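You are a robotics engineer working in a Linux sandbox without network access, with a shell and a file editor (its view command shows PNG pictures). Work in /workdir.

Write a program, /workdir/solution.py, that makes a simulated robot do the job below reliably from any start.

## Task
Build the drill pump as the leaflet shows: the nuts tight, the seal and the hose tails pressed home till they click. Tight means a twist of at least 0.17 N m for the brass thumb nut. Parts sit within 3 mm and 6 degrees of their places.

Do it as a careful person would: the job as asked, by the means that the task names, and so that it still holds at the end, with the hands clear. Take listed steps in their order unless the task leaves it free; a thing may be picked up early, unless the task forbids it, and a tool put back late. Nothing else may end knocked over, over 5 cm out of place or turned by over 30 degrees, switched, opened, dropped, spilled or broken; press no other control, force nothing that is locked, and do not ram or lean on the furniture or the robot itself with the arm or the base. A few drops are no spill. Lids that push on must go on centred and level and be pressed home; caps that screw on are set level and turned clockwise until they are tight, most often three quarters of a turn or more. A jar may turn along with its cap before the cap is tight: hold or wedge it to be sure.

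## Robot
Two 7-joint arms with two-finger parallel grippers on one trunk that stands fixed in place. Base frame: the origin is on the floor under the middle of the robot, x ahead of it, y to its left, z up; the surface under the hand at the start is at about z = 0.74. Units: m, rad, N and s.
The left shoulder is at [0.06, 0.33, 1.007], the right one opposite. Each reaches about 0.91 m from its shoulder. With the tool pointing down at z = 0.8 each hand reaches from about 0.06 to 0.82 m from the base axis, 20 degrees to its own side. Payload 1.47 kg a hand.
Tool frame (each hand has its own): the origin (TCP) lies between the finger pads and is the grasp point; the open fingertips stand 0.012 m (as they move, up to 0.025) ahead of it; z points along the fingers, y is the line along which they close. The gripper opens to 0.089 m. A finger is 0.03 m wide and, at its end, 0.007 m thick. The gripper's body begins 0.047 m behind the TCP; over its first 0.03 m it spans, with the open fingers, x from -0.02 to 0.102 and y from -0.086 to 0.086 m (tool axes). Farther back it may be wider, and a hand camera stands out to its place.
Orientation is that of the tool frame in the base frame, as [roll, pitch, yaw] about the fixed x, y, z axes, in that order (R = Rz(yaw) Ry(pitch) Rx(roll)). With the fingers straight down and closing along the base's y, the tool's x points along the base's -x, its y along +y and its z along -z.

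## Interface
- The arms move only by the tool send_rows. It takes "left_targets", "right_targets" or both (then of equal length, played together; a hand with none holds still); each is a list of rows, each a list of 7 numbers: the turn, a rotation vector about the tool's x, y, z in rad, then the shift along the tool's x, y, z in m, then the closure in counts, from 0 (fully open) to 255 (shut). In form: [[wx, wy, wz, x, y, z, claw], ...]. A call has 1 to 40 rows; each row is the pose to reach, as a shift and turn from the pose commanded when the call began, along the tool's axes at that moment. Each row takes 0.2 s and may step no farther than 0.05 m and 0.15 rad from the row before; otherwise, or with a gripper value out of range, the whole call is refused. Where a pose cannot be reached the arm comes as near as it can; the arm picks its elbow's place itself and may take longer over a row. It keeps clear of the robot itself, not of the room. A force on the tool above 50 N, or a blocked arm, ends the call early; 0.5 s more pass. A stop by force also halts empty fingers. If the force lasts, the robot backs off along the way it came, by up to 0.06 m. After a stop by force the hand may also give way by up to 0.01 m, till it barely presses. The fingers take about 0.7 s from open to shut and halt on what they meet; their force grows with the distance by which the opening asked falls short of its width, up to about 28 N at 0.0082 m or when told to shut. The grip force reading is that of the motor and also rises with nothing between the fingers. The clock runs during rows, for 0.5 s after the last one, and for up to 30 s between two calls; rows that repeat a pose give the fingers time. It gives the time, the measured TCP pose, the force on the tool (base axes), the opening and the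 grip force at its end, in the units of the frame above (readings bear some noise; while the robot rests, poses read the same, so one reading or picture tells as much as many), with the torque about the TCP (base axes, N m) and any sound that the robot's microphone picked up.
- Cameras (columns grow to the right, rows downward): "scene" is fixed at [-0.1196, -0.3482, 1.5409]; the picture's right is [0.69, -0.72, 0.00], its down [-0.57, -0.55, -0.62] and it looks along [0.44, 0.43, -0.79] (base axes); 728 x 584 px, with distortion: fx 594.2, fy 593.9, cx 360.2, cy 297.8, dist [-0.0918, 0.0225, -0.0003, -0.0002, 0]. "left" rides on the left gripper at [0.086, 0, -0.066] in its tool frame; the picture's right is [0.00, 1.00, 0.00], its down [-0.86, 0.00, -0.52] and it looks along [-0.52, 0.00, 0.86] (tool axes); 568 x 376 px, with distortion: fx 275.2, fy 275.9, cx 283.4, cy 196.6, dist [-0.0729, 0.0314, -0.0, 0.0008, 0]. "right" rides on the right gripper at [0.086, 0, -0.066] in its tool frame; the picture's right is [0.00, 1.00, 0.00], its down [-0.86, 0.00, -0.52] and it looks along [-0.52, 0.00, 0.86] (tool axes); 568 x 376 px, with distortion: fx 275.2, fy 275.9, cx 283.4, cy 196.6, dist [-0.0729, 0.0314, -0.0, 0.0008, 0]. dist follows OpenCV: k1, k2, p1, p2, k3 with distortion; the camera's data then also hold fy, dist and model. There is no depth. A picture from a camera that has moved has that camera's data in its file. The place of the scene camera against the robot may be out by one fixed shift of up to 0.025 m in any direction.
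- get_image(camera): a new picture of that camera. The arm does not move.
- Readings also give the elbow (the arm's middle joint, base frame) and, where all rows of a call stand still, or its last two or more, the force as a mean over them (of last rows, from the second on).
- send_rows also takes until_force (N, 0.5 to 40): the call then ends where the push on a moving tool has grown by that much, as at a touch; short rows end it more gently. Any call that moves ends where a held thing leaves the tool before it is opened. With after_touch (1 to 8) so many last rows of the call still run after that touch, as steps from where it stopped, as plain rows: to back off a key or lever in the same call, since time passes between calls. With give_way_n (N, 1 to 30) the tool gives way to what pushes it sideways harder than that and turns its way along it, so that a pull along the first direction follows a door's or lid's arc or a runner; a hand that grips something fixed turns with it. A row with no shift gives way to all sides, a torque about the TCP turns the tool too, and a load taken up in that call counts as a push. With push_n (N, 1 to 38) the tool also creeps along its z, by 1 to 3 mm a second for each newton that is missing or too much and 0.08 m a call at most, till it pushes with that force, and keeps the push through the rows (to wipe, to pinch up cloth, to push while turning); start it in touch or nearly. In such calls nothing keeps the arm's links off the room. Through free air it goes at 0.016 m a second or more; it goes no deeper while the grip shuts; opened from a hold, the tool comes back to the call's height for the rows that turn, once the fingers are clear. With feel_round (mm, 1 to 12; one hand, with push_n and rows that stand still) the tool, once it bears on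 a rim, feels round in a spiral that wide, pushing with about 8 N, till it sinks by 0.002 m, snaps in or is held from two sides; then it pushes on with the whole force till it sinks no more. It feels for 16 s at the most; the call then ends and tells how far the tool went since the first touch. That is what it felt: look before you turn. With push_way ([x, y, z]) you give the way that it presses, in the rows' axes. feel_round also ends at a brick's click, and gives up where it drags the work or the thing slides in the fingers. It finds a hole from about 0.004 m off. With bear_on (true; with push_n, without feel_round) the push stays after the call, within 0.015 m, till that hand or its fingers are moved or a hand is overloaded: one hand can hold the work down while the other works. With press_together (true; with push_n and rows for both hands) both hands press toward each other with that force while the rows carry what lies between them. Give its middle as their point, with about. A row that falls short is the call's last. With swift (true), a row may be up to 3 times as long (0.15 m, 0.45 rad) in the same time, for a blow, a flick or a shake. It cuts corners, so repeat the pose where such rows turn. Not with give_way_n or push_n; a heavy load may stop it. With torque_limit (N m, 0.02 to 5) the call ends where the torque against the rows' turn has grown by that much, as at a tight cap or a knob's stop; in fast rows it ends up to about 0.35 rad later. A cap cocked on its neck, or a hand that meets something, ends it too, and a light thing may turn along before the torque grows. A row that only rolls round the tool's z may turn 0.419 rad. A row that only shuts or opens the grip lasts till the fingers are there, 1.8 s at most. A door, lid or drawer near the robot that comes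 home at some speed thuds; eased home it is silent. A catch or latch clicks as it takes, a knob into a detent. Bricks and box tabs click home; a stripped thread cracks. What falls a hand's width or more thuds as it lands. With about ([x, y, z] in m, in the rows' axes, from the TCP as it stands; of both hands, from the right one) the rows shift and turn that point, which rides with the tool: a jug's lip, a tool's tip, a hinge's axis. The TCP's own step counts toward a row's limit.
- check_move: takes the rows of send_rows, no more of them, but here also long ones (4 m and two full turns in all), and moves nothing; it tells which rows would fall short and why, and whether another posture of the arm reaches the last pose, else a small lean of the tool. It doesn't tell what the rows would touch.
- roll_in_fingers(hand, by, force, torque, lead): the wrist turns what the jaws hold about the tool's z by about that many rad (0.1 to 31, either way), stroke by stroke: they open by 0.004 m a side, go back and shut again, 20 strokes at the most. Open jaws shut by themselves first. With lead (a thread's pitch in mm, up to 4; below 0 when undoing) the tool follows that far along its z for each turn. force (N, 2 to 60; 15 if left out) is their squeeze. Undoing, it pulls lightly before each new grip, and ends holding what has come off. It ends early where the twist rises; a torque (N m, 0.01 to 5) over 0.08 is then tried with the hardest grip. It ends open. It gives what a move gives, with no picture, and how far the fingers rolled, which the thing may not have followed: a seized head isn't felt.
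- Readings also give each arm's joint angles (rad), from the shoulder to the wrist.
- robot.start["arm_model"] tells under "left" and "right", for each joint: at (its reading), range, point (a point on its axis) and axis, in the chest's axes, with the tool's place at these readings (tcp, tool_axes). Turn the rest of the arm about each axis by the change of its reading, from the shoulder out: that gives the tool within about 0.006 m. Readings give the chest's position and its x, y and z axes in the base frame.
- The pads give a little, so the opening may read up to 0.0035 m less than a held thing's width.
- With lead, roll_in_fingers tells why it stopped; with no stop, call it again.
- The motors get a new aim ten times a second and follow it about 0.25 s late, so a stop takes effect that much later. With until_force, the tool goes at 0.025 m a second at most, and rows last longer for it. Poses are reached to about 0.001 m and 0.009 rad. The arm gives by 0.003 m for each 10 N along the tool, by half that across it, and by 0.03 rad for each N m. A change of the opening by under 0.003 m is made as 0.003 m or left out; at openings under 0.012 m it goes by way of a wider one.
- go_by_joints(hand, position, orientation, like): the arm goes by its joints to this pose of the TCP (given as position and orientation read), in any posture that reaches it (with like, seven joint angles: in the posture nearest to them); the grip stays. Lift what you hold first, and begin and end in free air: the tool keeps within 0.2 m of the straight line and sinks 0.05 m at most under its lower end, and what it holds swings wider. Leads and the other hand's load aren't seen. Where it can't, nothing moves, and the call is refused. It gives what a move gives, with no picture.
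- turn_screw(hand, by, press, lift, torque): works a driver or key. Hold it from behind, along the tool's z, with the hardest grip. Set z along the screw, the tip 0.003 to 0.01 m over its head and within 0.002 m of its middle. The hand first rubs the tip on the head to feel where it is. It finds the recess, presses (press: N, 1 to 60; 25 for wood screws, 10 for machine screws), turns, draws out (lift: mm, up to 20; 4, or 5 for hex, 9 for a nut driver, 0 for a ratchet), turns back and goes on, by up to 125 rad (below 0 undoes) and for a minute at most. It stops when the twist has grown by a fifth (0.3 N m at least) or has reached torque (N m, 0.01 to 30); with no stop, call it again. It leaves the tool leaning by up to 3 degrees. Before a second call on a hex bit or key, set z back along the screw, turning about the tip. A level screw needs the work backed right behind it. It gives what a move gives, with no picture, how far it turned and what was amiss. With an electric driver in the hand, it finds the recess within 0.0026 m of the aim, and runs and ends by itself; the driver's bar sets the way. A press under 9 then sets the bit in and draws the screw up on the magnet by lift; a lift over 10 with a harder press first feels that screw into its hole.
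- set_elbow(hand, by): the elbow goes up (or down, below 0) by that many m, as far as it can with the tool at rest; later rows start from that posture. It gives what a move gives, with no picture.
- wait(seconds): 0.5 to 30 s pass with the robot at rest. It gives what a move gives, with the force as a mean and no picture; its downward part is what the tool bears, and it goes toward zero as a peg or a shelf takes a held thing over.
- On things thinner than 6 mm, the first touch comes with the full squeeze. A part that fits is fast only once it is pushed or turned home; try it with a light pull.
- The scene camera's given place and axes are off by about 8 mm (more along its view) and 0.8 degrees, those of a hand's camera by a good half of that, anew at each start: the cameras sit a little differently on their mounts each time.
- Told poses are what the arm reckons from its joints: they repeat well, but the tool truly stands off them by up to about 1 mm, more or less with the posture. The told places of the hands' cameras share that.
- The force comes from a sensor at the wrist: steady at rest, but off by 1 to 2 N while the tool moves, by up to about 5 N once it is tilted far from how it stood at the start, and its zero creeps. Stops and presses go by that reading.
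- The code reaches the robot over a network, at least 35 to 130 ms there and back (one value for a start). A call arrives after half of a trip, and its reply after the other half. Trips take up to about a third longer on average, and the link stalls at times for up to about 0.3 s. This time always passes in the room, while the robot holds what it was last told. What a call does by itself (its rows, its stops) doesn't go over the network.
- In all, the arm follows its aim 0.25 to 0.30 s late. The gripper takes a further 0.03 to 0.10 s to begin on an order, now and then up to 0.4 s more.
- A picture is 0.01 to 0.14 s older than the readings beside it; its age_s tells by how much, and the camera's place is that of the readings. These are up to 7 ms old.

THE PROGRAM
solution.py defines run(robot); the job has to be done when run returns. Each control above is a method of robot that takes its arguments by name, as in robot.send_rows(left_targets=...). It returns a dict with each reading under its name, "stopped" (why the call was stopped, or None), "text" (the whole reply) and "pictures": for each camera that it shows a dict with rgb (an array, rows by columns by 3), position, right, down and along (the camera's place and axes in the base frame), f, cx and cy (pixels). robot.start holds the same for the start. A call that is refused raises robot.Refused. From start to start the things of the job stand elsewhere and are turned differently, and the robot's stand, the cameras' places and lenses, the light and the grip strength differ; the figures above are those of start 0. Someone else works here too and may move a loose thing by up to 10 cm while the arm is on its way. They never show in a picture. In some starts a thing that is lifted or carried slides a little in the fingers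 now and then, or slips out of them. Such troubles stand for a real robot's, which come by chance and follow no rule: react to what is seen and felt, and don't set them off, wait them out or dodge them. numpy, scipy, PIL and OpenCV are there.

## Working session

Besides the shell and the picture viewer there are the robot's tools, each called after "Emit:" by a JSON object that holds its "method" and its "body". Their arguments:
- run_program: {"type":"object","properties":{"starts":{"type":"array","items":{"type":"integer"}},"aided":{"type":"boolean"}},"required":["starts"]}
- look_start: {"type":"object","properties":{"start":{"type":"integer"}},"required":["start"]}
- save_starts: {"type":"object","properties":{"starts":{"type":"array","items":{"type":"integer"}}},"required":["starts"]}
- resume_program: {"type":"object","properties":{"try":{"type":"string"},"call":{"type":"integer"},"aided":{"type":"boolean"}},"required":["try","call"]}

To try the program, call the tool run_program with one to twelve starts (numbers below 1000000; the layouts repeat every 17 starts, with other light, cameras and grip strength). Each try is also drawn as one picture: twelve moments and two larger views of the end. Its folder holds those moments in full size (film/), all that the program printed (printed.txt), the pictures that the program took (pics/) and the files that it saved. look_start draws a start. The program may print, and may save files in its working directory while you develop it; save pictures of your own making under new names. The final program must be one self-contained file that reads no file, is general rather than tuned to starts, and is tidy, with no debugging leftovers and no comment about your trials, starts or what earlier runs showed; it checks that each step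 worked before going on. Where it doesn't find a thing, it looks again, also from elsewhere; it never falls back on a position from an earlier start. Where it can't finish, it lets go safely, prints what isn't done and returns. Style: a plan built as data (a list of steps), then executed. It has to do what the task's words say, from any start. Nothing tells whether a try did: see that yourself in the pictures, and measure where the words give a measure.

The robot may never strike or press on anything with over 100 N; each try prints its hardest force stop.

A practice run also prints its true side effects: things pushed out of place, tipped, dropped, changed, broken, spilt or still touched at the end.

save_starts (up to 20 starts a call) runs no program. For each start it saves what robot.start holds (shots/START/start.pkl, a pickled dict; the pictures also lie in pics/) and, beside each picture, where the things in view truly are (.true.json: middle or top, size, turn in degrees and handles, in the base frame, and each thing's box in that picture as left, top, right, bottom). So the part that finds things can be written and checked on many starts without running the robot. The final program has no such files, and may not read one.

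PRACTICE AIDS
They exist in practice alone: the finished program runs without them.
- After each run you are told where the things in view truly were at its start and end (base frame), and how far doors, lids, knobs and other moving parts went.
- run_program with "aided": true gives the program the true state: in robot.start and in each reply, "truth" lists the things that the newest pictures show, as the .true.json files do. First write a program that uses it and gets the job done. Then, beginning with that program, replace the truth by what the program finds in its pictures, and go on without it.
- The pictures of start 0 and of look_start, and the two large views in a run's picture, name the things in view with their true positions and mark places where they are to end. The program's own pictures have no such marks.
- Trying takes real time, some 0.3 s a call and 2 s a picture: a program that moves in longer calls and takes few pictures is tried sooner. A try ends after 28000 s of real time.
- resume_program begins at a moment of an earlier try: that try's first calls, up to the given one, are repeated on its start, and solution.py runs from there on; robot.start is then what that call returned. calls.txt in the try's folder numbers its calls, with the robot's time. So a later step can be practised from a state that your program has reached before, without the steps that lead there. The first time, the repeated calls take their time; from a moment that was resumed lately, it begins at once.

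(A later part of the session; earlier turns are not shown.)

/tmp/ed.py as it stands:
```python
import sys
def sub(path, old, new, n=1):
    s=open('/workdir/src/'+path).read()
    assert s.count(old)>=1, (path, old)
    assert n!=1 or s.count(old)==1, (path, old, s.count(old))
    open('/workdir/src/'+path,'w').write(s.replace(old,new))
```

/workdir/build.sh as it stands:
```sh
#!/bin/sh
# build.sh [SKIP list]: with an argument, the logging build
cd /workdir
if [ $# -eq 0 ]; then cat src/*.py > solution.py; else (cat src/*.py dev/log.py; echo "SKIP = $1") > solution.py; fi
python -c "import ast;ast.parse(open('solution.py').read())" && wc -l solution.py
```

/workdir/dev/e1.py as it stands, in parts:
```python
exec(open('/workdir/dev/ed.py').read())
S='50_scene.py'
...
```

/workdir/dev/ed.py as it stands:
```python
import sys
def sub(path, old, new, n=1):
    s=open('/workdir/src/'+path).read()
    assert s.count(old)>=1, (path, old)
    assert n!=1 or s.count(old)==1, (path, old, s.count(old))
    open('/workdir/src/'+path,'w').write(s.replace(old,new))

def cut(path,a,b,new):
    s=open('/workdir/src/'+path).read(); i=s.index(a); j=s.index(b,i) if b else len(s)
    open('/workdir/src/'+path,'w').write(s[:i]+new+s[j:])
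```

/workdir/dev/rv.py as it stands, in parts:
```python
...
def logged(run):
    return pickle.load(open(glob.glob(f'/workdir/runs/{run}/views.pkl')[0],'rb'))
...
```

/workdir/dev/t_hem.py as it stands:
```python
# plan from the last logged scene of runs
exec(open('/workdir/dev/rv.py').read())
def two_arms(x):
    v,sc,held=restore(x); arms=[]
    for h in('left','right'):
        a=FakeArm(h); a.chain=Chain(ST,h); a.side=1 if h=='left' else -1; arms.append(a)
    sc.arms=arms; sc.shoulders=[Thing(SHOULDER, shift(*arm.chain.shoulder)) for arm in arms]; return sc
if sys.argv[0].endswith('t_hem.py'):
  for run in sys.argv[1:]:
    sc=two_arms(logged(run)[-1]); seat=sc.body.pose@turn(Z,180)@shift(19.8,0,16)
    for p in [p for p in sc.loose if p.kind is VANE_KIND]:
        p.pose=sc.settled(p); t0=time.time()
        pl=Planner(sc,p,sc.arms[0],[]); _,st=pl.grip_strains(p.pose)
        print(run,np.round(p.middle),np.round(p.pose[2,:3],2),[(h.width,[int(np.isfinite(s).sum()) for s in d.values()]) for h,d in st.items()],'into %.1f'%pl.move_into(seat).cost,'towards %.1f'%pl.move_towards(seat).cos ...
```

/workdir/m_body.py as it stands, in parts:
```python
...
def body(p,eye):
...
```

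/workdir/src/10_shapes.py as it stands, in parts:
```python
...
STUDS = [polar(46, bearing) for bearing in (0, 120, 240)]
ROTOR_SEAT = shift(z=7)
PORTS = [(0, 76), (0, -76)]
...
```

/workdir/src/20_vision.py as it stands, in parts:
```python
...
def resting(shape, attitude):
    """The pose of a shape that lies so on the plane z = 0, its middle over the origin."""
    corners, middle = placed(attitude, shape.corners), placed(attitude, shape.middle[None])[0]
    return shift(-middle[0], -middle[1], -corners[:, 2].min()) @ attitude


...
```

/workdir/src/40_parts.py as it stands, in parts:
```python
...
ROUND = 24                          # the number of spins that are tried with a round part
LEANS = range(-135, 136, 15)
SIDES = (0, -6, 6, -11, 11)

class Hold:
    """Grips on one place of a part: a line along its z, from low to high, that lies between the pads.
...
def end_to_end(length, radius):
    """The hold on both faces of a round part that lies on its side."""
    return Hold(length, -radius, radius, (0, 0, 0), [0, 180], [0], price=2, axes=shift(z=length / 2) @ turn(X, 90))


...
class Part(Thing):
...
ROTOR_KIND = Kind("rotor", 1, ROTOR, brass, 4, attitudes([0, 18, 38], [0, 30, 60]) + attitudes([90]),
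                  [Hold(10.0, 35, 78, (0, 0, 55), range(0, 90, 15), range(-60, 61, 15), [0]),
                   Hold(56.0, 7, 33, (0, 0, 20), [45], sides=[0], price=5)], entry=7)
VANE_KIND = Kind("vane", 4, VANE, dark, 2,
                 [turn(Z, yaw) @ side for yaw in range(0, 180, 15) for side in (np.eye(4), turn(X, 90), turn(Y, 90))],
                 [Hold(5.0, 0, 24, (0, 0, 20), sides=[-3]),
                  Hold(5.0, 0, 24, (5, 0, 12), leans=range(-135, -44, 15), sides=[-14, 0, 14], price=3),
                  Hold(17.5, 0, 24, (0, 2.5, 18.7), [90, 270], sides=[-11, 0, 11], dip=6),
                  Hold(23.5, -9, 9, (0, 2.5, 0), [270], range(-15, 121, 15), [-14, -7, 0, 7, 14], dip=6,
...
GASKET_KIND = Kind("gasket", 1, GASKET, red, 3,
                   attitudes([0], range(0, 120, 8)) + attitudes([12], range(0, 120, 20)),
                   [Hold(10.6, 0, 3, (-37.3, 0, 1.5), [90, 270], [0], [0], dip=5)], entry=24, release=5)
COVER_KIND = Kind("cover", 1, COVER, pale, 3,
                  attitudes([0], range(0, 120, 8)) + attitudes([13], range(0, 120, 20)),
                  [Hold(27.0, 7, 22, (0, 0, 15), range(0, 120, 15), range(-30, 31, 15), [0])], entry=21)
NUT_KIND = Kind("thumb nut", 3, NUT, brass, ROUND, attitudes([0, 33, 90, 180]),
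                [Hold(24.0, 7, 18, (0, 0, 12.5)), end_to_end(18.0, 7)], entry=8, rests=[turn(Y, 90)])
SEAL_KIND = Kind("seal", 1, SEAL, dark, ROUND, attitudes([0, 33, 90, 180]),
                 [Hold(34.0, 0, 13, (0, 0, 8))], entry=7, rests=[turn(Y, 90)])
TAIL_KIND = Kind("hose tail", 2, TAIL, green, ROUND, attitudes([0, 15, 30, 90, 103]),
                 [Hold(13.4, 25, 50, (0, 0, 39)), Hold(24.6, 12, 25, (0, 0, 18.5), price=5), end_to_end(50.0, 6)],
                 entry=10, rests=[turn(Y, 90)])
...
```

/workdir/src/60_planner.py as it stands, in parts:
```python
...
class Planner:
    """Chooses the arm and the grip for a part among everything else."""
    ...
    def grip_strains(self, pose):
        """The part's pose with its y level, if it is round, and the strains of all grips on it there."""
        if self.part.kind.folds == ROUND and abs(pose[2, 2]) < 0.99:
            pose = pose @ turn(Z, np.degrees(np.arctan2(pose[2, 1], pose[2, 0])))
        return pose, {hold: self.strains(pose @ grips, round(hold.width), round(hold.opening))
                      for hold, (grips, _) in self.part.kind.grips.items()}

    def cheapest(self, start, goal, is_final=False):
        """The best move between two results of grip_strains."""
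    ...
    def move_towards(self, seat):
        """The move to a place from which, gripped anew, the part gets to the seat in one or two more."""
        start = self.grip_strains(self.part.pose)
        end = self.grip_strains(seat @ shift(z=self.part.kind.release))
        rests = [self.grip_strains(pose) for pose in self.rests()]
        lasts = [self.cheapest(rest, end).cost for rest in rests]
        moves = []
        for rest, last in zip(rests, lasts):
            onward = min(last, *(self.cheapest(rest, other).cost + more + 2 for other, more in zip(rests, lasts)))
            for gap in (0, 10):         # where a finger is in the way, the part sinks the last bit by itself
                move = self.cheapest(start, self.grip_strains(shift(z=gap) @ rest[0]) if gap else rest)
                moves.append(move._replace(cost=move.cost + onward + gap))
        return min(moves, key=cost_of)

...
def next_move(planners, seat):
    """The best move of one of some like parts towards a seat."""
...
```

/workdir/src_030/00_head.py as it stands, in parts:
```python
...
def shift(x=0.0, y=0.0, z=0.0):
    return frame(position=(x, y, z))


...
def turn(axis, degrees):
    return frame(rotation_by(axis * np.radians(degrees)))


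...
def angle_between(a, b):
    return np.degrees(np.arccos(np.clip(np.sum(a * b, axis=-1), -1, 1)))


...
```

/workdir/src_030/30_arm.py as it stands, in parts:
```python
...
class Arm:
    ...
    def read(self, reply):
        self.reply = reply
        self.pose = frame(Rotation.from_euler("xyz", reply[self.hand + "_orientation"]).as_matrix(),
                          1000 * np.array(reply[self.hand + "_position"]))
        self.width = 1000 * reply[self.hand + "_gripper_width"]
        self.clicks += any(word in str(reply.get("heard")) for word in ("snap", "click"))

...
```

```bash
cd /workdir; cat > dev/t_h2.py <<'E'
exec(open('/workdir/dev/t_hem.py').read())
for run,n in (('034_start63',66),('034_start63',80),('034_start62',64),('034_start62',70)):
    sc=two_arms(logged(run)[n]); seat=sc.body.pose@shift(*STUDS[2],56)
    print(run,n,'body',np.round(sc.body.pose[:3,3]),'seat',np.round(seat[:3,3]))
    for p in sc.loose+sc.fitted: print('  ',p in sc.fitted,p.kind.name,np.round(p.pose[:3,3]),np.round(p.pose[2,:3],2))
    for p in [p for p in sc.loose if p.kind is NUT_KIND]:
        pl=Planner(sc,p,sc.arms[0],[])
        for name,pose in (('at',p.pose),('seat',seat@shift(z=1))):
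            _,st=pl.grip_strains(pose)
            print(name,[(h.width,[int(np.isfinite(s).sum()) for s in d.values()]) for h,d in st.items()])
E
OMP_NUM_THREADS=1 python dev/t_h2.py
```

```text
034_start63 66 body [524. -30. 753.] seat [501. -70. 809.]
   False vane [390.  85. 753.] [-0.  0.  1.]
   False vane [390. 130. 753.] [-0.  0.  1.]
   False vane [390. 220. 753.] [-0.  0.  1.]
   False seal [411.  43. 753.] [-0. -0.  1.]
   False hose tail [ 387. -253.  770.] [-0.98  0.02 -0.21]
   False hose tail [ 330. -302.  761.] [-0.96  0.03 -0.28]
   False vane [390. 175. 753.] [-0.  0.  1.]
   False thumb nut [536. -65. 821.] [ 0. -0. -1.]
   True rotor [524. -30. 760.] [-0.  0.  1.]
   True gasket [524. -30. 793.] [-0.  0.  1.]
   True cover [524. -30. 796.] [-0.  0.  1.]
   True thumb nut [570. -30. 803.] [-0.  0.  1.]
   True thumb nut [501.   9. 804.] [-0.  0.  1.]
at [(24.0, [0, 0]), (18.0, [0, 0])]
seat [(24.0, [1954, 2202]), (18.0, [0, 0])]
034_start63 80 body [524. -30. 753.] seat [501. -70. 809.]
   False vane [389.  85. 753.] [-0.  0.  1.]
   False vane [389. 130. 753.] [-0.  0.  1.]
   False vane [390. 220. 753.] [-0.  0.  1.]
   False seal [410.  42. 753.] [-0. -0.  1.]
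   False hose tail [ 386. -254.  770.] [-0.98  0.02 -0.21]
   False hose tail [ 329. -303.  760.] [-0.96  0.03 -0.27]
   False vane [389. 175. 753.] [-0.  0.  1.]
   False thumb nut [606. -67. 771.] [-0. -0. -1.]
   True rotor [524. -30. 760.] [-0.  0.  1.]
   True gasket [524. -30. 793.] [-0.  0.  1.]
   True cover [524. -30. 796.] [-0.  0.  1.]
   True thumb nut [570. -30. 803.] [-0.  0.  1.]
   True thumb nut [501.  10. 804.] [-0.  0.  1.]
at [(24.0, [0, 0]), (18.0, [0, 0])]
seat [(24.0, [1955, 2205]), (18.0, [0, 0])]
034_start62 64 body [575.  19. 754.] seat [552. -20. 810.]
   False vane [440. 134. 753.] [ 0. -0.  1.]
   False vane [440. 179. 753.] [ 0. -0.  1.]
   False vane [440. 224. 753.] [ 0. -0.  1.]
   False seal [371. 222. 750.] [-0.53  0.01  0.85]
   False hose tail [442.  18. 765.] [-1.  0. -0.]
   False hose tail [ 345. -212.  758.] [-0.98 -0.01 -0.21]
   False vane [441. 269. 753.] [ 0. -0.  1.]
   False thumb nut [ 454. -157.  771.] [ 0. -0. -1.]
   True rotor [575.  19. 761.] [ 0. -0.  1.]
   True gasket [575.  19. 794.] [ 0. -0.  1.]
   True cover [575.  19. 797.] [ 0. -0.  1.]
   True thumb nut [621.  19. 804.] [ 0. -0.  1.]
   True thumb nut [552.  59. 804.] [ 0. -0.  1.]
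at [(24.0, [0, 0]), (18.0, [0, 0])]
seat [(24.0, [1976, 2019]), (18.0, [0, 0])]
034_start62 70 body [575.  19. 754.] seat [552. -20. 810.]
   False vane [440. 134. 753.] [ 0. -0.  1.]
   False vane [440. 179. 753.] [ 0. -0.  1.]
   False vane [440. 224. 753.] [ 0. -0.  1.]
   False seal [371. 222. 750.] [-0.53  0.01  0.85]
   False hose tail [442.  18. 765.] [-1.  0. -0.]
   False hose tail [ 345. -212.  758.] [-0.98 -0.01 -0.21]
   False vane [441. 269. 753.] [ 0. -0.  1.]
   False thumb nut [ 454. -157.  771.] [ 0. -0. -1.]
   True rotor [575.  19. 761.] [ 0. -0.  1.]
   True gasket [575.  19. 794.] [ 0. -0.  1.]
   True cover [575.  19. 797.] [ 0. -0.  1.]
   True thumb nut [621.  19. 804.] [ 0. -0.  1.]
   True thumb nut [552.  59. 804.] [ 0. -0.  1.]
at [(24.0, [0, 0]), (18.0, [0, 0])]
seat [(24.0, [1976, 2019]), (18.0, [0, 0])]
```

```bash
cd /workdir; cat src/00_head.py src/10_shapes.py
```

```text
"""Builds the drill pump: rotor, vanes, gasket, cover, nuts, seal, hose tails.

Lengths are in mm, poses are 4 x 4 matrices in the base frame.  Things are found
by fitting the outlines of their models to the pictures of the hand cameras.
"""
from collections import namedtuple
from contextlib import suppress
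from functools import cached_property, lru_cache
from itertools import islice, product
from operator import attrgetter

import cv2
import numpy as np
from numpy.linalg import inv, norm
from scipy import ndimage
from scipy.spatial.transform import Rotation

X, Y, Z = np.eye(3)


class Trouble(Exception):
    """Something did not work, but may at another try."""


class NoWay(Trouble):
    """An arm cannot get to a pose."""


# ---------------------------------------------------------------- poses

def frame(rotation=np.eye(3), position=(0, 0, 0)):
    pose = np.eye(4)
    pose[:3, :3], pose[:3, 3] = rotation, position
    return pose


def shift(x=0.0, y=0.0, z=0.0):
    return frame(position=(x, y, z))


def rotation_by(vector):
    return Rotation.from_rotvec(vector).as_matrix()


def rotation_vector(matrix):
    return Rotation.from_matrix(matrix[..., :3, :3]).as_rotvec()


def turn(axis, degrees):
    return frame(rotation_by(axis * np.radians(degrees)))


def about(point, motion):
    """A motion about the origin, made about a point instead."""
    return shift(*point) @ motion @ shift(*-np.array(point))


def squared_up(matrix):
    """The rotation nearest to a matrix of rounded readings."""
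    return Rotation.from_matrix(np.array(matrix)).as_matrix()


def placed(pose, points):
    """Points of a pose's own frame in the outer frame; takes a stack of poses too."""
    return points @ np.swapaxes(pose[..., :3, :3], -1, -2) + pose[..., None, :3, 3]


def unit(vectors):
    return vectors / (norm(vectors, axis=-1, keepdims=True) + 1e-12)


def polar(radius, degrees):
    return radius * np.cos(np.radians(degrees)), radius * np.sin(np.radians(degrees))


def angle_between(a, b):
    return np.degrees(np.arccos(np.clip(np.sum(a * b, axis=-1), -1, 1)))


def swing(a, b):
    """The shortest rotation vector that takes direction a to direction b."""
    return unit(np.cross(a, b)) * np.radians(angle_between(a, b))


def pointing(yaw, lean=0.0):
    """The tool pointing down, its camera towards the robot at yaw 0 and lowered by a lean above 0."""
    return turn(Z, yaw) @ turn(Y, 180 - lean)


# ---------------------------------------------------------------- shapes

Solid = namedtuple("Solid", "centre half is_round bore bore_at bevel")


def post(radius, z0, z1, at=(0, 0), bore=0.0, bore_at=None, bevel=0.0):
    return Solid((*at, (z0 + z1) / 2), (radius, radius, (z1 - z0) / 2), True, bore, bore_at or at, bevel)


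def block(x0, x1, y0, y1, z0, z1, bore=0.0, bore_at=None, bevel=0.0):
    """A box; its bevel rounds the upright corners."""
    centre = ((x0 + x1) / 2, (y0 + y1) / 2, (z0 + z1) / 2)
    return Solid(centre, (abs(x1 - x0) / 2, abs(y1 - y0) / 2, abs(z1 - z0) / 2), False, bore,
                 bore_at or centre[:2], bevel)


def ring(radius, z, at=(0, 0)):
    """Points of a level circle, each followed by its direction."""
    count = int(max(12, min(2.5 * radius, 30 + radius)))
    c, s = polar(1.0, (np.arange(count) + 0.5) * 360 / count)
    return np.stack([at[0] + radius * c, at[1] + radius * s, z + 0 * c, -s, c, 0 * c], 1)


def stretch(a, b, trim=0.0):
    """Points of a straight edge, each followed by its direction."""
    a, way = np.array(a, float), np.subtract(b, a)
    length = norm(way) - 2 * trim
    count = int(max(1, min(length / 2.5, 15 + length / 15)))
    along = trim + length * (np.arange(count) + 0.5) / count
    return np.hstack([a + along[:, None] * unit(way), np.tile(unit(way), (count, 1))])


def solid_edges(solid):
    (x, y, z), (a, b, c) = solid.centre, solid.half
    corners = [(x - a, y - b), (x + a, y - b), (x + a, y + b), (x - a, y + b)]
    edges = []
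    for level in (z - c, z + c):
        if solid.is_round:
            edges.append(ring(a - solid.bevel, level, (x, y)))
        else:
            edges += [stretch((*p, level), (*q, level), solid.bevel)
                      for p, q in zip(corners, corners[1:] + corners[:1])]
        if solid.bore:
            edges.append(ring(solid.bore, level, solid.bore_at))
    if not solid.is_round and not solid.bevel and c > 4:
        edges += [stretch((*p, z - c), (*p, z + c)) for p in corners]
    edges = np.vstack(edges)
    return edges[norm(edges[:, :2] - solid.bore_at, axis=1) > solid.bore - 0.1]


def solid_corners(solid):
    """Points whose hull is the solid."""
    if solid.is_round:
        outline = np.transpose(polar(1.0, np.arange(0, 360, 15)))
    else:
        outline = list(product((-1, 1), repeat=2))
    return np.array([(*p, z) for p in outline for z in (-1, 1)]) * solid.half + solid.centre


def solid_core(solid):
    """Points well inside the solid's material."""
    if solid.is_round:
        return ring((solid.half[0] + solid.bore) / 2, solid.centre[2], solid.centre[:2])[::2, :3]
    return np.array(list(product((-0.6, 0, 0.6), repeat=3))) * solid.half + solid.centre


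def skin(solids, spacing):
    """Points all over the solids' faces."""
    points = []
    for solid in solids:
        grid = np.array(list(product(*[np.linspace(-1, 1, 2 + int(2 * half / spacing)) for half in solid.half])))
        grid = grid[abs(grid).max(1) == 1]
        if solid.is_round:
            grid[:, :2] /= np.maximum(1, norm(grid[:, :2], axis=1, keepdims=True))
        points.append(grid * solid.half + solid.centre)
    return np.vstack(points)


def slab_span(start, way, half):
    """Where rays enter and leave the space between two faces."""
    way = np.where(abs(way) < 1e-9, 1e-9, way)
    return -start / way - half / abs(way), -start / way + half / abs(way)


def circle_span(start, way, radius):
    """Where rays enter and leave an upright cylinder; a miss leaves before it enters."""
    speed = np.sum(way ** 2, -1) + 1e-12
    middle = -np.sum(start * way, -1) / speed
    square = middle ** 2 - (np.sum(start ** 2, -1) - radius ** 2) / speed
    half = np.sign(square) * np.sqrt(abs(square))
    return middle - half, middle + half


class Shape:
    """Cylinders and boxes along z, with the edges that a picture of them shows."""

    def __init__(self, solids, marks=()):
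        self.solids = solids
        self.centre, self.half, self.is_round, self.bore, self.bore_at, _ = map(np.array, zip(*solids))
        self.hulls = [solid_corners(solid) for solid in solids]
        self.corners = np.vstack(self.hulls)
        self.middle = (self.corners.min(0) + self.corners.max(0)) / 2
        self.radius = norm(self.corners - self.middle, axis=1).max()
        self.core = np.vstack([solid_core(solid) for solid in solids])
        edges = [solid_edges(solid) for solid in solids]
        self.edges = np.vstack([own[~np.delete(self.holds(own[:, :3], 0.3), k, 1).any(1)]
                                for k, own in enumerate(edges)] + list(marks))

    def holds(self, points, margin):
        """For each point and each solid: whether the point lies within the margin of it."""
        local = points[..., None, :] - self.centre
        inside = (abs(local) < self.half + margin).all(-1)
        inside &= ~self.is_round | (norm(local[..., :2], axis=-1) < self.half[:, 0] + margin)
        return inside & (norm(points[..., None, :2] - self.bore_at, axis=-1) > self.bore - max(margin, 1e-6))

    def outline(self, eye):
        """The edges, and the flanks of the cylinders as seen from the eye."""
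        flanks = []
        for (x, y, z), (radius, _, height) in zip(self.centre[self.is_round], self.half[self.is_round]):
            distance = np.hypot(eye[0] - x, eye[1] - y)
            if height > 2 and distance > 1.3 * radius:
                bearing = np.degrees(np.arctan2(eye[1] - y, eye[0] - x))
                for side in (-1, 1):
                    dx, dy = polar(radius, bearing + side * np.degrees(np.arccos(radius / distance)))
                    flanks.append(stretch((x + dx, y + dy, z - height), (x + dx, y + dy, z + height), 0.7))
        return np.vstack([self.edges] + flanks)

    def hides(self, eye, points, margin):
        """Whether the shape, grown by the margin, stands between the eye and each point."""
        start, way = eye - self.centre, (points - eye)[:, None]
        enter, leave = slab_span(start, way, self.half + margin)
        first, last = circle_span(start[:, :2], way[..., :2], self.half[:, 0] + margin)
        enter = np.maximum(enter.max(-1), np.where(self.is_round, first, 0).clip(0))
        leave = np.minimum(leave.min(-1), np.where(self.is_round, last, 1).clip(None, 1))
        first, last = circle_span(eye[:2] - self.bore_at, way[..., :2], self.bore - margin)
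        return ((enter < leave) & ~((self.bore > 0) & (first <= enter) & (leave <= last))).any(1)


STUDS = [polar(46, bearing) for bearing in (0, 120, 240)]
ROTOR_SEAT = shift(z=7)
PORTS = [(0, 76), (0, -76)]
RACK = [shift(-100, y) for y in (115, 160, 205, 250)]        # the slots of the vanes' rack, on the board
TABLE, RAILS = -12.0, 10.0          # the tops of the table and of the gasket's rails, from the board's
THREAD = 6.0                        # how far a nut is screwed down

BODY = Shape([block(-58, 60, -95, 95, 0, 5.3, bevel=11), post(43, 5.3, 14, bore=5.2),
              post(43, 14, 40, bore=32, bore_at=(-3, 0))]
             + [post(11, 5.3, 40, at) for at in STUDS] + [post(3, 40, 64, at, bevel=1) for at in STUDS]
             + [post(15, 5.3, 40, at, bore=7.15) for at in PORTS]
             + [block(-15, 15, y / 2, y, 5.3, 40, bore=7.15, bore_at=(0, y), bevel=0.1) for _, y in PORTS],
             [ring(3.4, 5.3, at) for at in product((-44, 46), (-80, 80))])
BOARD = Shape([block(-165, 165, -290, 290, TABLE, 0, bevel=8), block(-41, 11, 124, 176, 0, 12, bore=5.2, bevel=3),
               block(-120, -80, 95, 270, 0, 9, bevel=3)]
              + [block(-48, -12, y - 18, y + 18, 0, 14, bore=7.75, bevel=3) for y in (-150, -230)]
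              + [block(30, 140, y - 4, y + 4, 0, RAILS, bevel=1) for y in (-185, -225)])
ROTOR = Shape([post(5, 0, 7, bevel=1), post(28, 7, 33), post(5, 33, 79, bevel=1.3)],
              [stretch(*placed(turn(Z, bearing), np.array([(10, y, 33), (27, y, 33)])))
               for bearing in (0, 90, 180, 270) for y in (-3.3, 3.3)])
VANE = Shape([block(-8.7, 8.7, -2.5, 2.5, 0, 23.7)])
GASKET = Shape([post(43, 0, 3, bore=35)] + [post(11, 0, 3, at, bore=3.5) for at in STUDS])
COVER = Shape([post(43, 0, 7, bore=5.85), post(13.5, 7, 22, bore=5.85)]
              + [post(11, 0, 7, at, bore=3.5) for at in STUDS])
NUT = Shape([post(7, 0, 7, bore=3.3, bevel=0.3), post(11.8, 7, 18, bore=3.3, bevel=0.3)])
SEAL = Shape([post(17.2, 0, 7, bore=13.5), post(17.2, 7, 13, bore=6.1)])
TAIL = Shape([post(6.8, 0.2, 12, bevel=0.3), post(12.2, 12, 24, bevel=0.3), post(6.9, 24, 45, bore=4, bevel=0.3),
              post(6.35, 45, 50, bore=4, bevel=0.3)])

# The room beyond the board's ends that is left to the tub and the shirts.
SURROUNDINGS = Shape([block(-92, 280, 323, 600, TABLE, 74), block(-70, 280, 350, 600, TABLE, 135),
                      block(-175, 280, -600, -318, TABLE, 60)])
SHOULDER = Shape([post(100, -400, 400)])

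HAND = [block(-22, 22, -52, 52, -77, -47), block(-37, 37, -52, 52, -150, -77), block(-55, -37, -30, 30, -118, -80),
        block(66, 108, -21, 21, -100, -58), block(37, 87, -15, 15, -125, -85), post(45, -210, -150)]
WIDEST = 88.9
CAMERA = np.array([86.4, 0, -66.4])         # a hand's camera and its line of sight, in the tool's frame
SIGHT = np.array([-0.5173, 0, 0.8558])


def leaflets(foot, slope):
    """The room that is left to the leaflets, which lean back from a line behind the board."""
    return Shape([block(foot + slope * z, 700, -600, 600, TABLE, TABLE + 1.3 * z + 5)
                  for z in (0, 5, 11, 19, 29, 42, 59, 81, 110, 148, 197)])


def fingertips(opening):
    """How far the fingertips stand ahead of the TCP."""
    return np.sqrt(55 ** 2 - (opening / 2 - 9) ** 2) - 30.04


@lru_cache(maxsize=None)
def fingers(opening):
    tip, face = fingertips(opening), opening / 2
    links = [(15, 0, 7, 0, 39), (13, 0, 13, 10, 52), (7, 8, 30, 45, 68), (7, 25, 50, 60, 85)]
    return Shape([block(-x, x, side * (face + y0), side * (face + y1), tip - z1, tip - z0)
                  for x, y0, y1, z0, z1 in links for side in (-1, 1)])


@lru_cache(maxsize=None)
def gripper_points(narrow, wide):
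    """Close-set points on the fingers' ends and wide-set ones on the rest, between two openings."""
    both = fingers(narrow).solids, fingers(wide).solids
    return (skin([solid for solids in both for solid in solids[:4]], 5.5),
            skin([solid for solids in both for solid in solids[4:]] + HAND, 13))


class Thing:
    """A shape at a pose."""

    def __init__(self, shape, pose):
        self.shape, self.pose = shape, pose

    @property
    def middle(self):
        return placed(self.pose, self.shape.middle[None])[0]

    def hides(self, eye, points, margin):
        local = placed(inv(self.pose), np.vstack([eye, points]))
        rays, towards = unit(local[1:] - local[0]), self.shape.middle - local[0]
        near = norm(np.cross(rays, towards), axis=1) < self.shape.radius + margin
        hidden = np.zeros(len(points), bool)
        if near.any():
            hidden[near] = self.shape.hides(local[0], local[1:][near], margin)
        return hidden
```

```bash
cd /workdir; cat src/30_arm.py; cat dev/log.py
```

```text
# ---------------------------------------------------------------- arms

class Chain:
    """The joint model of one arm.  Its third joint is kept at zero, with the elbow up."""

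    FREE = [0, 1, 3, 4, 5]

    def __init__(self, start, hand):
        model, chest = start["arm_model"][hand], np.array(start["chest position"])
        self.rest, self.limits = np.array(model["at"]), np.array(model["range"])
        self.points = 1000 * (np.array(model["point"]) + chest)
        self.axes = unit(np.array(model["axis"]))
        self.tool = frame(squared_up(model["tool_axes"]).T, 1000 * (np.array(model["tcp"]) + chest))
        self.shoulder = self.points[0]

    def forward(self, angles):
        """Tool poses, and the joints' places and axes, for a stack of postures."""
        rotation, offset = np.eye(3), np.zeros((len(angles), 3))
        points, axes = [], []
        for point, axis, change in zip(self.points, self.axes, (angles - self.rest).T):
            points.append(rotation @ point + offset)
            rotation = rotation @ rotation_by(change[:, None] * axis)
            axes.append(rotation @ axis)
            offset = points[-1] - rotation @ point
        moved = np.tile(np.eye(4), (len(angles), 1, 1))
        moved[:, :3, :3], moved[:, :3, 3] = rotation, offset
        return moved @ self.tool, np.stack(points, 1), np.stack(axes, 1)

    def solve(self, poses):
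        """Postures for a stack of tool poses, and their room to the joint limits (below 0: out of reach)."""
        angles = np.tile([0, 0, 0, 2.0, 0, 1.15, 0], (len(poses), 1))
        wrist = poses[:, :3, 3] - 150 * poses[:, :3, 2] - self.shoulder
        angles[:, 0] = self.axes[0, 2] * np.arctan2(wrist[:, 1], wrist[:, 0])
        for _ in range(16):
            tool, points, axes = self.forward(angles)
            error = np.hstack([poses[:, :3, 3] - tool[:, :3, 3], 300 * (poses[:, :3, 2] - tool[:, :3, 2])])
            slopes = np.concatenate([np.cross(axes, tool[:, None, :3, 3] - points),
                                     300 * np.cross(axes, tool[:, None, :3, 2])], 2)[:, self.FREE]
            step = np.linalg.solve(slopes @ slopes.transpose(0, 2, 1) + 50 * np.eye(5),
                                   slopes @ error[..., None])[..., 0]
            angles[:, self.FREE] += step / np.maximum(1, 2 * abs(step).max(1, keepdims=True))
        angles[:, 6] = np.sum(axes[:, 6] * rotation_vector(poses @ inv(tool)), 1)
        room = np.minimum(angles - self.limits[:, 0], self.limits[:, 1] - angles).min(1)
        return angles, np.where(norm(error, axis=1) < 2, room, -1)


class Arm:
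    """One arm with its gripper and camera.  Its rows start from the pose last read."""

    ROW_SHIFT, ROW_TURN = 35.0, 0.13

    def __init__(self, robot, hand):
        self.robot, self.hand = robot, hand
        self.side = 1 if hand == "left" else -1
        self.chain = Chain(robot.start, hand)
        self.mount = np.eye(4)          # the camera's true pose in its told frame
        self.white_balance = np.ones(3)
        self.clicks = 0
        self.read(robot.start)
        self.opening = WIDEST

    def read(self, reply):
        self.reply = reply
        self.pose = frame(Rotation.from_euler("xyz", reply[self.hand + "_orientation"]).as_matrix(),
                          1000 * np.array(reply[self.hand + "_position"]))
        self.width = 1000 * reply[self.hand + "_gripper_width"]
        self.clicks += any(word in str(reply.get("heard")) for word in ("snap", "click"))

    def call(self, control, **arguments):
        try:
            self.read(control(**arguments))
        except self.robot.Refused as refusal:
            raise Trouble(f"the {self.hand} arm was refused: {refusal}") from refusal

    def look(self):
        return View(self.robot.get_image(camera=self.hand)["pictures"][self.hand], self)

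    def rows(self, *waypoints, stride=ROW_SHIFT):
        """Poses, a row apart, along the straight ways from the first waypoint to the last."""
        rows = []
        for start, end in zip(waypoints, waypoints[1:]):
            way, spin = end[:3, 3] - start[:3, 3], rotation_vector(inv(start) @ end)
            count = int(max(norm(way) / stride, norm(spin) / self.ROW_TURN)) + 1
            rows += [frame(start[:3, :3] @ rotation_by(spin * share), start[:3, 3] + way * share)
                     for share in np.arange(1, count + 1) / count]
        return rows

    def targets(self, poses):
        steps = inv(self.pose) @ np.array(poses)
        turns = rotation_vector(steps)
        for before, after in zip(turns, turns[1:]):
            if norm(after - before) > np.pi:        # on past half a turn
                after -= 2 * np.pi * unit(after)
        claw = int(np.clip(round((WIDEST - self.opening) / 0.3486), 0, 255))
        return {self.hand + "_targets": [row + [claw] for row in np.hstack([turns, steps[:, :3, 3] / 1000]).tolist()]}

    def reaches(self, poses):
        """Whether the robot expects to get through the poses."""
        some = [poses[k] for k in np.unique(np.linspace(0, len(poses) - 1, 40).round().astype(int))]
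        try:
            return "every row" in self.robot.check_move(**self.targets(some))["text"]
        except self.robot.Refused:
            return True

    def follow(self, poses, **options):
        """Plays the poses as rows; tells whether it got to the last one."""
        while poses:
            turned = norm(rotation_vector(inv(self.pose) @ np.array(poses[:40])), axis=1)
            count = np.argmax(np.r_[turned, np.pi] > 2.8)
            part, poses = poses[:count], poses[count:]
            self.call(self.robot.send_rows, **self.targets(part), **options)
            if self.reply["stopped"] or norm(self.pose[:3, 3] - part[-1][:3, 3]) > 12:
                return False
        return True

    def travel(self, rows):
        """Goes through free air and comes to rest."""
        if not self.follow(rows + rows[-1:] * 2):
            raise Trouble(f"the {self.hand} arm did not get through: {self.reply['stopped'] or 'out of reach'}")

    def go(self, pose):
        """Goes a short way, to within half a millimetre."""
        for _ in range(3):
            error = inv(pose) @ self.pose
            if norm(error[:3, 3]) > 0.4 or norm(rotation_vector(error)) > 0.006:
                self.travel(self.rows(self.pose, pose))

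    def go_over(self, pose):
        self.go(shift(z=self.pose[2, 3] - pose[2, 3]) @ pose)

    def rise(self, height):
        """Goes straight up to a height, also after a call that ends early."""
        goal = shift(z=height - self.pose[2, 3]) @ self.pose
        for _ in range(2):
            if self.pose[2, 3] < height - 5:
                self.follow(self.rows(self.pose, goal, goal, stride=15))

    def feel(self, pose, force, stride=5.0):
        """Goes slowly straight to a pose; tells whether it got there without meeting the force."""
        return self.follow(self.rows(self.pose, pose, stride=stride), until_force=force)

    def bear_down(self, **options):
        """Pushes straight down with 8 N for a moment."""
        self.follow([self.pose] * 4, push_n=8, push_way=(-Z @ self.pose[:3, :3]).tolist(), **options)

    def set_opening(self, opening):
        if opening != self.opening:
            self.opening = opening
            self.follow([self.pose])

    def roll(self, torque):
        """Screws down what is between the fingers; tells whether the twist rose to the torque."""
        self.call(self.robot.roll_in_fingers, hand=self.hand, by=31, force=15, torque=torque, lead=1)
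        self.opening = self.width
        return "rose to the torque" in self.reply["text"]

    def swing_to(self, pose):
        """Goes by its joints, from high up to a pose high up."""
        angles, _ = self.chain.solve(pose[None])
        self.call(self.robot.go_by_joints, hand=self.hand, position=(pose[:3, 3] / 1000).tolist(),
                  orientation=Rotation.from_matrix(pose[:3, :3]).as_euler("xyz").tolist(), like=angles[0].tolist())
        if self.reply["stopped"] or norm(self.pose[:3, 3] - pose[:3, 3]) > 12:
            raise Trouble(f"the {self.hand} arm did not get through: {self.reply['stopped']}")




# ---- development logging
import pickle, time as _time
LOG = dict(views=[], truth=[], f=open('log.txt', 'w'), t0=_time.time())
def say(*a):
    print(*a, file=LOG['f'], flush=True)
def r1(x, n=1): return np.round(np.array(x, float), n).tolist()
def pstr(P): return f"{r1(P[:3,3])} tilt{angle_between(P[:3,2],Z):.1f} yaw{np.degrees(np.arctan2(P[1,0],P[0,0])):.1f}"
_call = Arm.call
def call(self, control, **a):
    n = LOG['n'] = LOG.get('n', 0) + 1
    try: _call(self, control, **a)
    except Trouble as x: say('   refused', x); raise
    r = self.reply; opts = ' '.join(f'{k[:5]}{v}' for k, v in a.items() if k in ('until_force', 'feel_round', 'by', 'push_n'))
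    extra = [l for l in r['text'].split('\n') if l.split(':')[0].split(' ')[0] not in ('time_s', 'chest') and not l.startswith(('left_', 'right_', 'left joints', 'right joints', 'stops so far', 'strokes'))]
    extra = ['FORCE' if 'changed by as much' in e else e[:110] for e in extra]
    if extra or 'by' in a or VERBOSE:
        say(f"   t{r['time_s']:.0f} {self.hand[0]} {opts} at {r1(self.pose[:3,3])} w{self.width:.1f} F{r[self.hand+'_force']} j3 {r[self.hand+'_joint angles'][2]}", *extra)
VERBOSE = False
_way = way_across
def way_across(arm, relief, start, goal, points):
    rows = _way(arm, relief, start, goal, points)
    if rows is None: say('   NOWAY', pstr(start), pstr(goal)); pickle.dump((arm.hand, relief, start, goal, points), open('noway.pkl', 'wb')) if 0 else 0
    return rows
def reaches(self, poses, _r=Arm.reaches):
    ok = _r(self, poses)
    if not ok:
        some = [poses[k] for k in np.unique(np.linspace(0, len(poses) - 1, 40).round().astype(int))]
        say('   NOREACH', len(some), pstr(poses[0]), pstr(poses[-1]), self.reply[self.hand + '_joint angles'], self.robot.check_move(**self.targets(some))['text'][:400])
    return ok
Arm.reaches = reaches
Arm.call = call
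def look(self):
    r = self.robot.get_image(camera=self.hand); v = View(r['pictures'][self.hand], self)
    LOG['truth'] = r.get('truth') or []; job = LOG['job']; sc = job.scene
    LOG['views'].append(dict(hand=self.hand, picture=r['pictures'][self.hand], pose=self.pose, width=self.width, truth=LOG['truth'], tag=LOG.get('tag'), step=LOG.get('step'),
        mount=self.mount, wb=self.white_balance, body=sc.body and sc.body.pose, board=sc.board and sc.board.pose, loose=[(p.kind.name, p.pose) for p in sc.loose], fitted=[(p.kind.name, p.pose) for p in sc.fitted],
        held=job.move and (job.move.part.kind.name, job.move.grip)))
    v.number = len(LOG['views']) - 1
    return v
Arm.look = look
def true_of(part):
    T = [t for t in LOG['truth'] if part.kind.name in t['name'] and 'centre' in t]
    if not T: return ''
    t = min(T, key=lambda t: norm(1000 * np.array(t['centre']) - part.middle))
    c = placed(part.pose, part.shape.middle[None])[0]
    return f"err{r1(c - 1000 * np.array(t['centre']))}" + (f" tilt{angle_between(part.pose[:3,2],Z):.0f}/{t.get('tilt')}" if abs(angle_between(part.pose[:3,2],Z) - t.get('tilt', 0)) > 5 else '')
_confirm = Scene.confirm
def confirm(self, part, views, held=(), **k):
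    old = part.pose; ok = _confirm(self, part, views, held, **k)
    if len(views) == 1 and part is self.body and (norm(part.pose[:3,3]-old[:3,3]) > 1.5 or not ok): say(f"   v{views[0].number} confirm {part.kind.name} {ok} m{part.merit:.2f} moved{r1(part.pose[:3,3]-old[:3,3])}{r1(np.degrees(rotation_vector(part.pose@inv(old))))} {true_of(part)}")
    return ok
Scene.confirm = confirm
_rotor = Scene.fit_rotor
def fit_rotor(self, views, held=()):
    _rotor(self, views, held); T = {t['name']: t.get('yaw') for t in LOG['truth']}
    say(f"   v{views[0].number} rotor turn {self.rotor_turn:.1f} true {'pump rotor' in T and 'pump body' in T and (T['pump rotor'] - T['pump body'] + 45) % 90 - 45}")
Scene.fit_rotor = fit_rotor
_seat = Scene.check_seat
def check_seat(self, kind, seat, views):
    p = _seat(self, kind, seat, views)
    if p is None or len(views) > 1 or kind is NUT_KIND: say(f"   v{views[0].number} seat {kind.name} {p and round(float(p.pose[2,3]-seat[2,3]),1)} {true_of(Part(kind, seat))}")
    return p
Scene.check_seat = check_seat
_stock = Scene.take_stock
def take_stock(self, *a):
    _stock(self, *a); say('   stock', pstr(self.body.pose), [(p.kind.name[-5:], round(float(p.merit), 2)) for p in self.loose if p.merit < 0.5], 'missing', [k.name for k in KINDS if self.missing(k)])
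Scene.take_stock = take_stock
def wrap(name, before=None, after=None):
    f = getattr(Job, name)
    def g(self, *a):
        LOG['job'] = self; old = LOG.get('tag'); LOG['tag'] = name; b = before and before(self, *a)
        try: r = f(self, *a)
        except Trouble as x:
            if not hasattr(x, 'told'): x.told = 1; say('   TROUBLE in', name, x, f'w{self.arm.width:.1f}')
            raise
        finally: LOG['tag'] = old
        after and after(self, b, *a); return r
    setattr(Job, name, g)
def step_note(self, step):
    LOG['step'] = step.words; say(f"== {step.words} (t{self.arm.reply['time_s']:.0f}, real {_time.time()-LOG['t0']:.0f}, v{len(LOG['views'])})")
wrap('do', step_note)
wrap('pick'); wrap('line_up', lambda s, m: say(f"  pick {m.part.kind.name} {m.arm.hand} cost{m.cost:.1f} final={m.is_final} part {pstr(m.part.pose)} tooltilt {angle_between((m.part.pose@m.grip)[:3,2],-Z):.0f}>{angle_between((m.goal@m.grip)[:3,2],-Z):.0f}"))
wrap('let_go', lambda s: say(f"   let go at {pstr(s.arm.pose@inv(s.move.grip))} w{s.arm.width:.1f}"))
def grip_note(self, old, view):
    P = inv(self.move.grip); O = inv(old); mid = self.move.part.shape.middle[None]
    say(f"   v{view.number} grip m{self.move.part.merit:.2f} slid{r1((placed(P,mid)-placed(O,mid))[0])}{r1(np.degrees(rotation_vector(P@inv(O))))} {true_of(self.move.part)}")
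wrap('check_grip', lambda s, v: s.move.grip, grip_note)
for _n in ('insert', 'see_tilt', 'choose_move', 'lay_down', 'look_again', 'put_in', 'get_bearings', 'stand_over', 'free_hand'): wrap(_n)
_carry = Job.carry
DROPPED = set(); RNG = np.random.default_rng()
def carry(self):
    if any(w.startswith('DROP') and w[4:] in LOG['step'] for w in SKIP) and LOG['step'] not in DROPPED:
        DROPPED.add(LOG['step']); arm = self.arm
        rows = self.way(arm.pose, self.move.goal @ self.move.grip, 20)
        arm.travel(rows[:max(1, int(len(rows) * RNG.uniform(0, 1.15)))])
        arm.set_opening(self.move.hold.opening); arm.set_opening(0); say('   DROPPED at', pstr(arm.pose @ inv(self.move.grip))); raise Trouble('dropped on purpose')
    _carry(self)
Job.carry = carry
wrap('push_free', lambda s, p: say(f"  PUSH {p.arm.hand} cost{p.cost:.1f} {r1(p.start[:3,3])} by {r1(p.way)} top={p.is_on_top}"))
_close = Scene.look_closely
def look_closely(self, part, view, **k):
    old = part.pose; ok = _close(self, part, view, **k)
    say(f"   v{view.number} {'side' if k else 'close'} {part.kind.name} {ok} m{part.merit:.2f} moved{r1(part.pose[:3,3]-old[:3,3])}{r1(np.degrees(rotation_vector(part.pose@inv(old))),0)} {true_of(part)}"); return ok
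Scene.look_closely = look_closely
_run = run
def run(robot):
    global make_plan
    plan = make_plan(); make_plan = lambda: [s for s in plan if not any(w in s.words for w in SKIP)]
    try: _run(robot)
    finally: pickle.dump(LOG['views'], open('views.pkl', 'wb')); print('real', round(_time.time() - LOG['t0']))
```

```bash
cd /workdir; cat > dev/t_lies.py <<'E'
exec(open('/workdir/dev/t_hem.py').read())
sc=two_arms(logged('034_start62')[64]); sc.loose=[]
SEATS={NUT_KIND:shift(*STUDS[2],56),SEAL_KIND:shift(z=59),TAIL_KIND:shift(*PORTS[0],30),COVER_KIND:shift(z=43),GASKET_KIND:shift(z=40),ROTOR_KIND:ROTOR_SEAT,VANE_KIND:shift(19.1,0,16)}
ATT={NUT_KIND:[33,90,147,180],SEAL_KIND:[33,90,147,180],TAIL_KIND:[90,103,180],COVER_KIND:[13,90,160,180],GASKET_KIND:[12,180],ROTOR_KIND:[18,38,90,112]}
fitted=list(sc.fitted)
for kind in ATT:
  if len(sys.argv)>1 and not any(a in kind.name for a in sys.argv[1:]): continue
  sc.fitted=fitted if kind in(NUT_KIND,SEAL_KIND,TAIL_KIND) else []
  for tilt in ATT[kind]:
    out=[]
    for spot,yaw in(((450,-120),0),((470,20),100),((650,-110),220)):
        p=Part(kind,shift(*spot,sc.level)@resting(kind.shape,turn(Z,yaw)@turn(Y,tilt))); sc.loose=[p]; t0=time.time()
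        m=next_move([Planner(sc,p,sc.arms[0],[])],sc.body.pose@SEATS[kind])
        out.append('%.1f%s h%.0f %.0f>%.0f (%.0fs)'%(m.cost,'F'*m.is_final,m.hold.width,angle_between((p.pose@m.grip)[:3,2],-Z),angle_between((m.goal@m.grip)[:3,2],-Z),time.time()-t0))
    print(kind.name,tilt,out,flush=True)
E
OMP_NUM_THREADS=1 python dev/t_lies.py; grep -n "def resting" -A16 src/20_vision.py
```

```text
thumb nut 33 ['2.9F h24 18>15 (1s)', '4.2F h24 8>30 (1s)', '3.9F h24 3>30 (1s)']
thumb nut 90 ['7.9F h24 30>60 (1s)', '8.3F h24 45>45 (1s)', '11.2 h24 0>0 (13s)']
thumb nut 147 ['14.7 h24 27>30 (12s)', '15.0 h24 58>0 (12s)', '16.4 h24 44>15 (13s)']
thumb nut 180 ['infF h24 45>135 (13s)', 'infF h24 45>135 (14s)', 'infF h24 45>135 (14s)']
seal 33 ['3.6F h34 3>30 (1s)', '4.8F h34 3>30 (1s)', '5.0F h34 18>15 (1s)']
seal 90 ['6.9F h34 30>60 (1s)', '9.1F h34 60>30 (1s)', '11.3 h34 0>0 (10s)']
seal 147 ['13.5 h34 27>30 (10s)', '15.0 h34 57>0 (10s)', '14.7 h34 29>30 (9s)']
seal 180 ['infF h34 45>135 (9s)', 'infF h34 45>135 (9s)', 'infF h34 45>135 (9s)']
hose tail 90 ['9.9F h13 30>60 (1s)', '7.4F h13 45>45 (1s)', '11.0F h13 61>30 (19s)']
hose tail 103 ['12.6 h13 2>15 (18s)', '13.7 h13 2>15 (17s)', '13.2 h13 2>15 (18s)']
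hose tail 180 ['20.1 h25 60>30 (20s)', '20.2 h25 60>30 (21s)', '20.9 h25 60>30 (22s)']
cover 13 ['2.7F h27 13>0 (0s)', '3.1F h27 13>0 (0s)', '3.8F h27 13>0 (0s)']
cover 90 ['infF h27 105>15 (1s)', 'infF h27 105>15 (1s)', 'infF h27 105>15 (1s)']
cover 160 ['infF h27 175>15 (1s)', 'infF h27 175>15 (1s)', 'infF h27 175>15 (1s)']
cover 180 ['infF h27 165>15 (1s)', 'infF h27 165>15 (1s)', 'infF h27 165>15 (1s)']
gasket 12 ['3.3F h11 12>0 (0s)', '3.9F h11 12>0 (0s)', '4.8F h11 12>0 (0s)']
gasket 180 ['infF h11 180>0 (0s)', 'infF h11 180>0 (0s)', 'infF h11 180>0 (0s)']
rotor 18 ['2.0F h10 3>15 (0s)', '2.2F h10 3>15 (0s)', '2.9F h10 3>15 (0s)']
rotor 38 ['2.6F h10 23>15 (0s)', '2.8F h10 23>15 (0s)', '3.6F h10 8>30 (0s)']
rotor 90 ['6.6F h10 45>45 (0s)', '5.7F h10 45>45 (0s)', '7.6F h10 61>30 (0s)']
rotor 112 ['infF h10 172>60 (2s)', '10.2F h10 52>60 (0s)', '13.3 h10 54>60 (2s)']
216:def resting(shape, attitude):
217-    """The pose of a shape that lies so on the plane z = 0, its middle over the origin."""
218-    corners, middle = placed(attitude, shape.corners), placed(attitude, shape.middle[None])[0]
219-    return shift(-middle[0], -middle[1], -corners[:, 2].min()) @ attitude
220-
221-
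222-def lattice(span, step, heights=(0,)):
223-    steps = np.arange(-span, span + step / 2, step)
224-    return np.array(list(product(steps, steps, heights)))
225-
226-
227-def search(kind, views, others, poses, moves, doubt, axes=np.eye(3)):
228-    """Tries each pose with each move and fits the likeliest few; gives the best pose and its merit (0 to 1)."""
229-    middle = Thing(kind.shape, poses[0]).middle
230-    core = kind.shape.core[::1 + len(kind.shape.core) // 30]
231-    cues = [(view, cv2.blur(view.coloured(kind.colour), (3, 3)),
232-             view.pixels(middle + moves)[:, None] - view.pixels(middle[None])) for view in views]
```

```bash
cd /workdir; python - <<'E'
exec(open('/workdir/dev/ed.py').read())
sub('40_parts.py','LEANS = range(-135, 136, 15)\n','LEANS, ALL_ROUND = range(-135, 136, 15), range(-165, 181, 15)\n')
sub('40_parts.py','[Hold(24.0, 7, 18, (0, 0, 12.5)), end_to_end(18.0, 7)], entry=8, rests=[turn(Y, 90)])','[Hold(24.0, 7, 18, (0, 0, 12.5), leans=ALL_ROUND), end_to_end(18.0, 7)], entry=8, rests=[turn(Y, 90)])')
sub('40_parts.py','[Hold(34.0, 0, 13, (0, 0, 8))]','[Hold(34.0, 0, 13, (0, 0, 8), leans=ALL_ROUND)]')
E
./build.sh; OMP_NUM_THREADS=1 python dev/t_lies.py nut seal
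```

```text
1769 solution.py
thumb nut 33 ['2.9F h24 18>15 (1s)', '4.2F h24 8>30 (1s)', '3.9F h24 3>30 (1s)']
thumb nut 90 ['7.9F h24 30>60 (1s)', '8.3F h24 45>45 (1s)', '11.2 h24 0>0 (14s)']
thumb nut 147 ['14.7 h24 27>30 (15s)', '15.0 h24 58>0 (14s)', '16.4 h24 44>15 (14s)']
thumb nut 180 ['infF h24 15>165 (14s)', 'infF h24 15>165 (15s)', 'infF h24 15>165 (15s)']
seal 33 ['3.6F h34 3>30 (1s)', '4.8F h34 3>30 (1s)', '5.0F h34 18>15 (1s)']
seal 90 ['6.9F h34 30>60 (1s)', '9.1F h34 60>30 (1s)', '11.3 h34 0>0 (10s)']
seal 147 ['13.5 h34 27>30 (11s)', '15.0 h34 57>0 (11s)', '14.7 h34 29>30 (10s)']
seal 180 ['29.7 h34 30>60 (10s)', '29.7 h34 30>60 (11s)', '29.9 h34 30>60 (11s)']
```

```bash
cd /workdir; python - <<'E'
exec(open('/workdir/dev/ed.py').read())
sub('60_planner.py','''            for gap in (0, 10):         # where a finger is in the way, the part sinks the last bit by itself
                move = self.cheapest(start, self.grip_strains(shift(z=gap) @ rest[0]) if gap else rest)
                moves.append(move._replace(cost=move.cost + onward + gap))
''','''            for gap in (0, 10, 16):     # where a finger is in the way, the part sinks the last bit by itself
                move = self.cheapest(start, self.grip_strains(shift(z=gap) @ rest[0]) if gap else rest)
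                moves.append(move._replace(cost=move.cost + onward + gap))
                if move.cost < 20:
                    break
''')
E
./build.sh; OMP_NUM_THREADS=1 python dev/t_lies.py nut seal
```

```text
1771 solution.py
thumb nut 33 ['2.9F h24 18>15 (1s)', '4.2F h24 8>30 (1s)', '3.9F h24 3>30 (1s)']
thumb nut 90 ['7.9F h24 30>60 (1s)', '8.3F h24 45>45 (1s)', '11.2 h24 0>0 (12s)']
thumb nut 147 ['14.7 h24 27>30 (10s)', '15.0 h24 58>0 (10s)', '16.4 h24 44>15 (11s)']
thumb nut 180 ['infF h24 15>165 (20s)', 'infF h24 15>165 (20s)', 'infF h24 15>165 (21s)']
seal 33 ['3.6F h34 3>30 (1s)', '4.8F h34 3>30 (1s)', '5.0F h34 18>15 (1s)']
seal 90 ['6.9F h34 30>60 (1s)', '9.1F h34 60>30 (1s)', '11.3 h34 0>0 (9s)']
seal 147 ['13.5 h34 27>30 (9s)', '15.0 h34 57>0 (9s)', '14.7 h34 29>30 (8s)']
seal 180 ['29.7 h34 30>60 (15s)', '29.7 h34 30>60 (14s)', '29.9 h34 30>60 (14s)']
```

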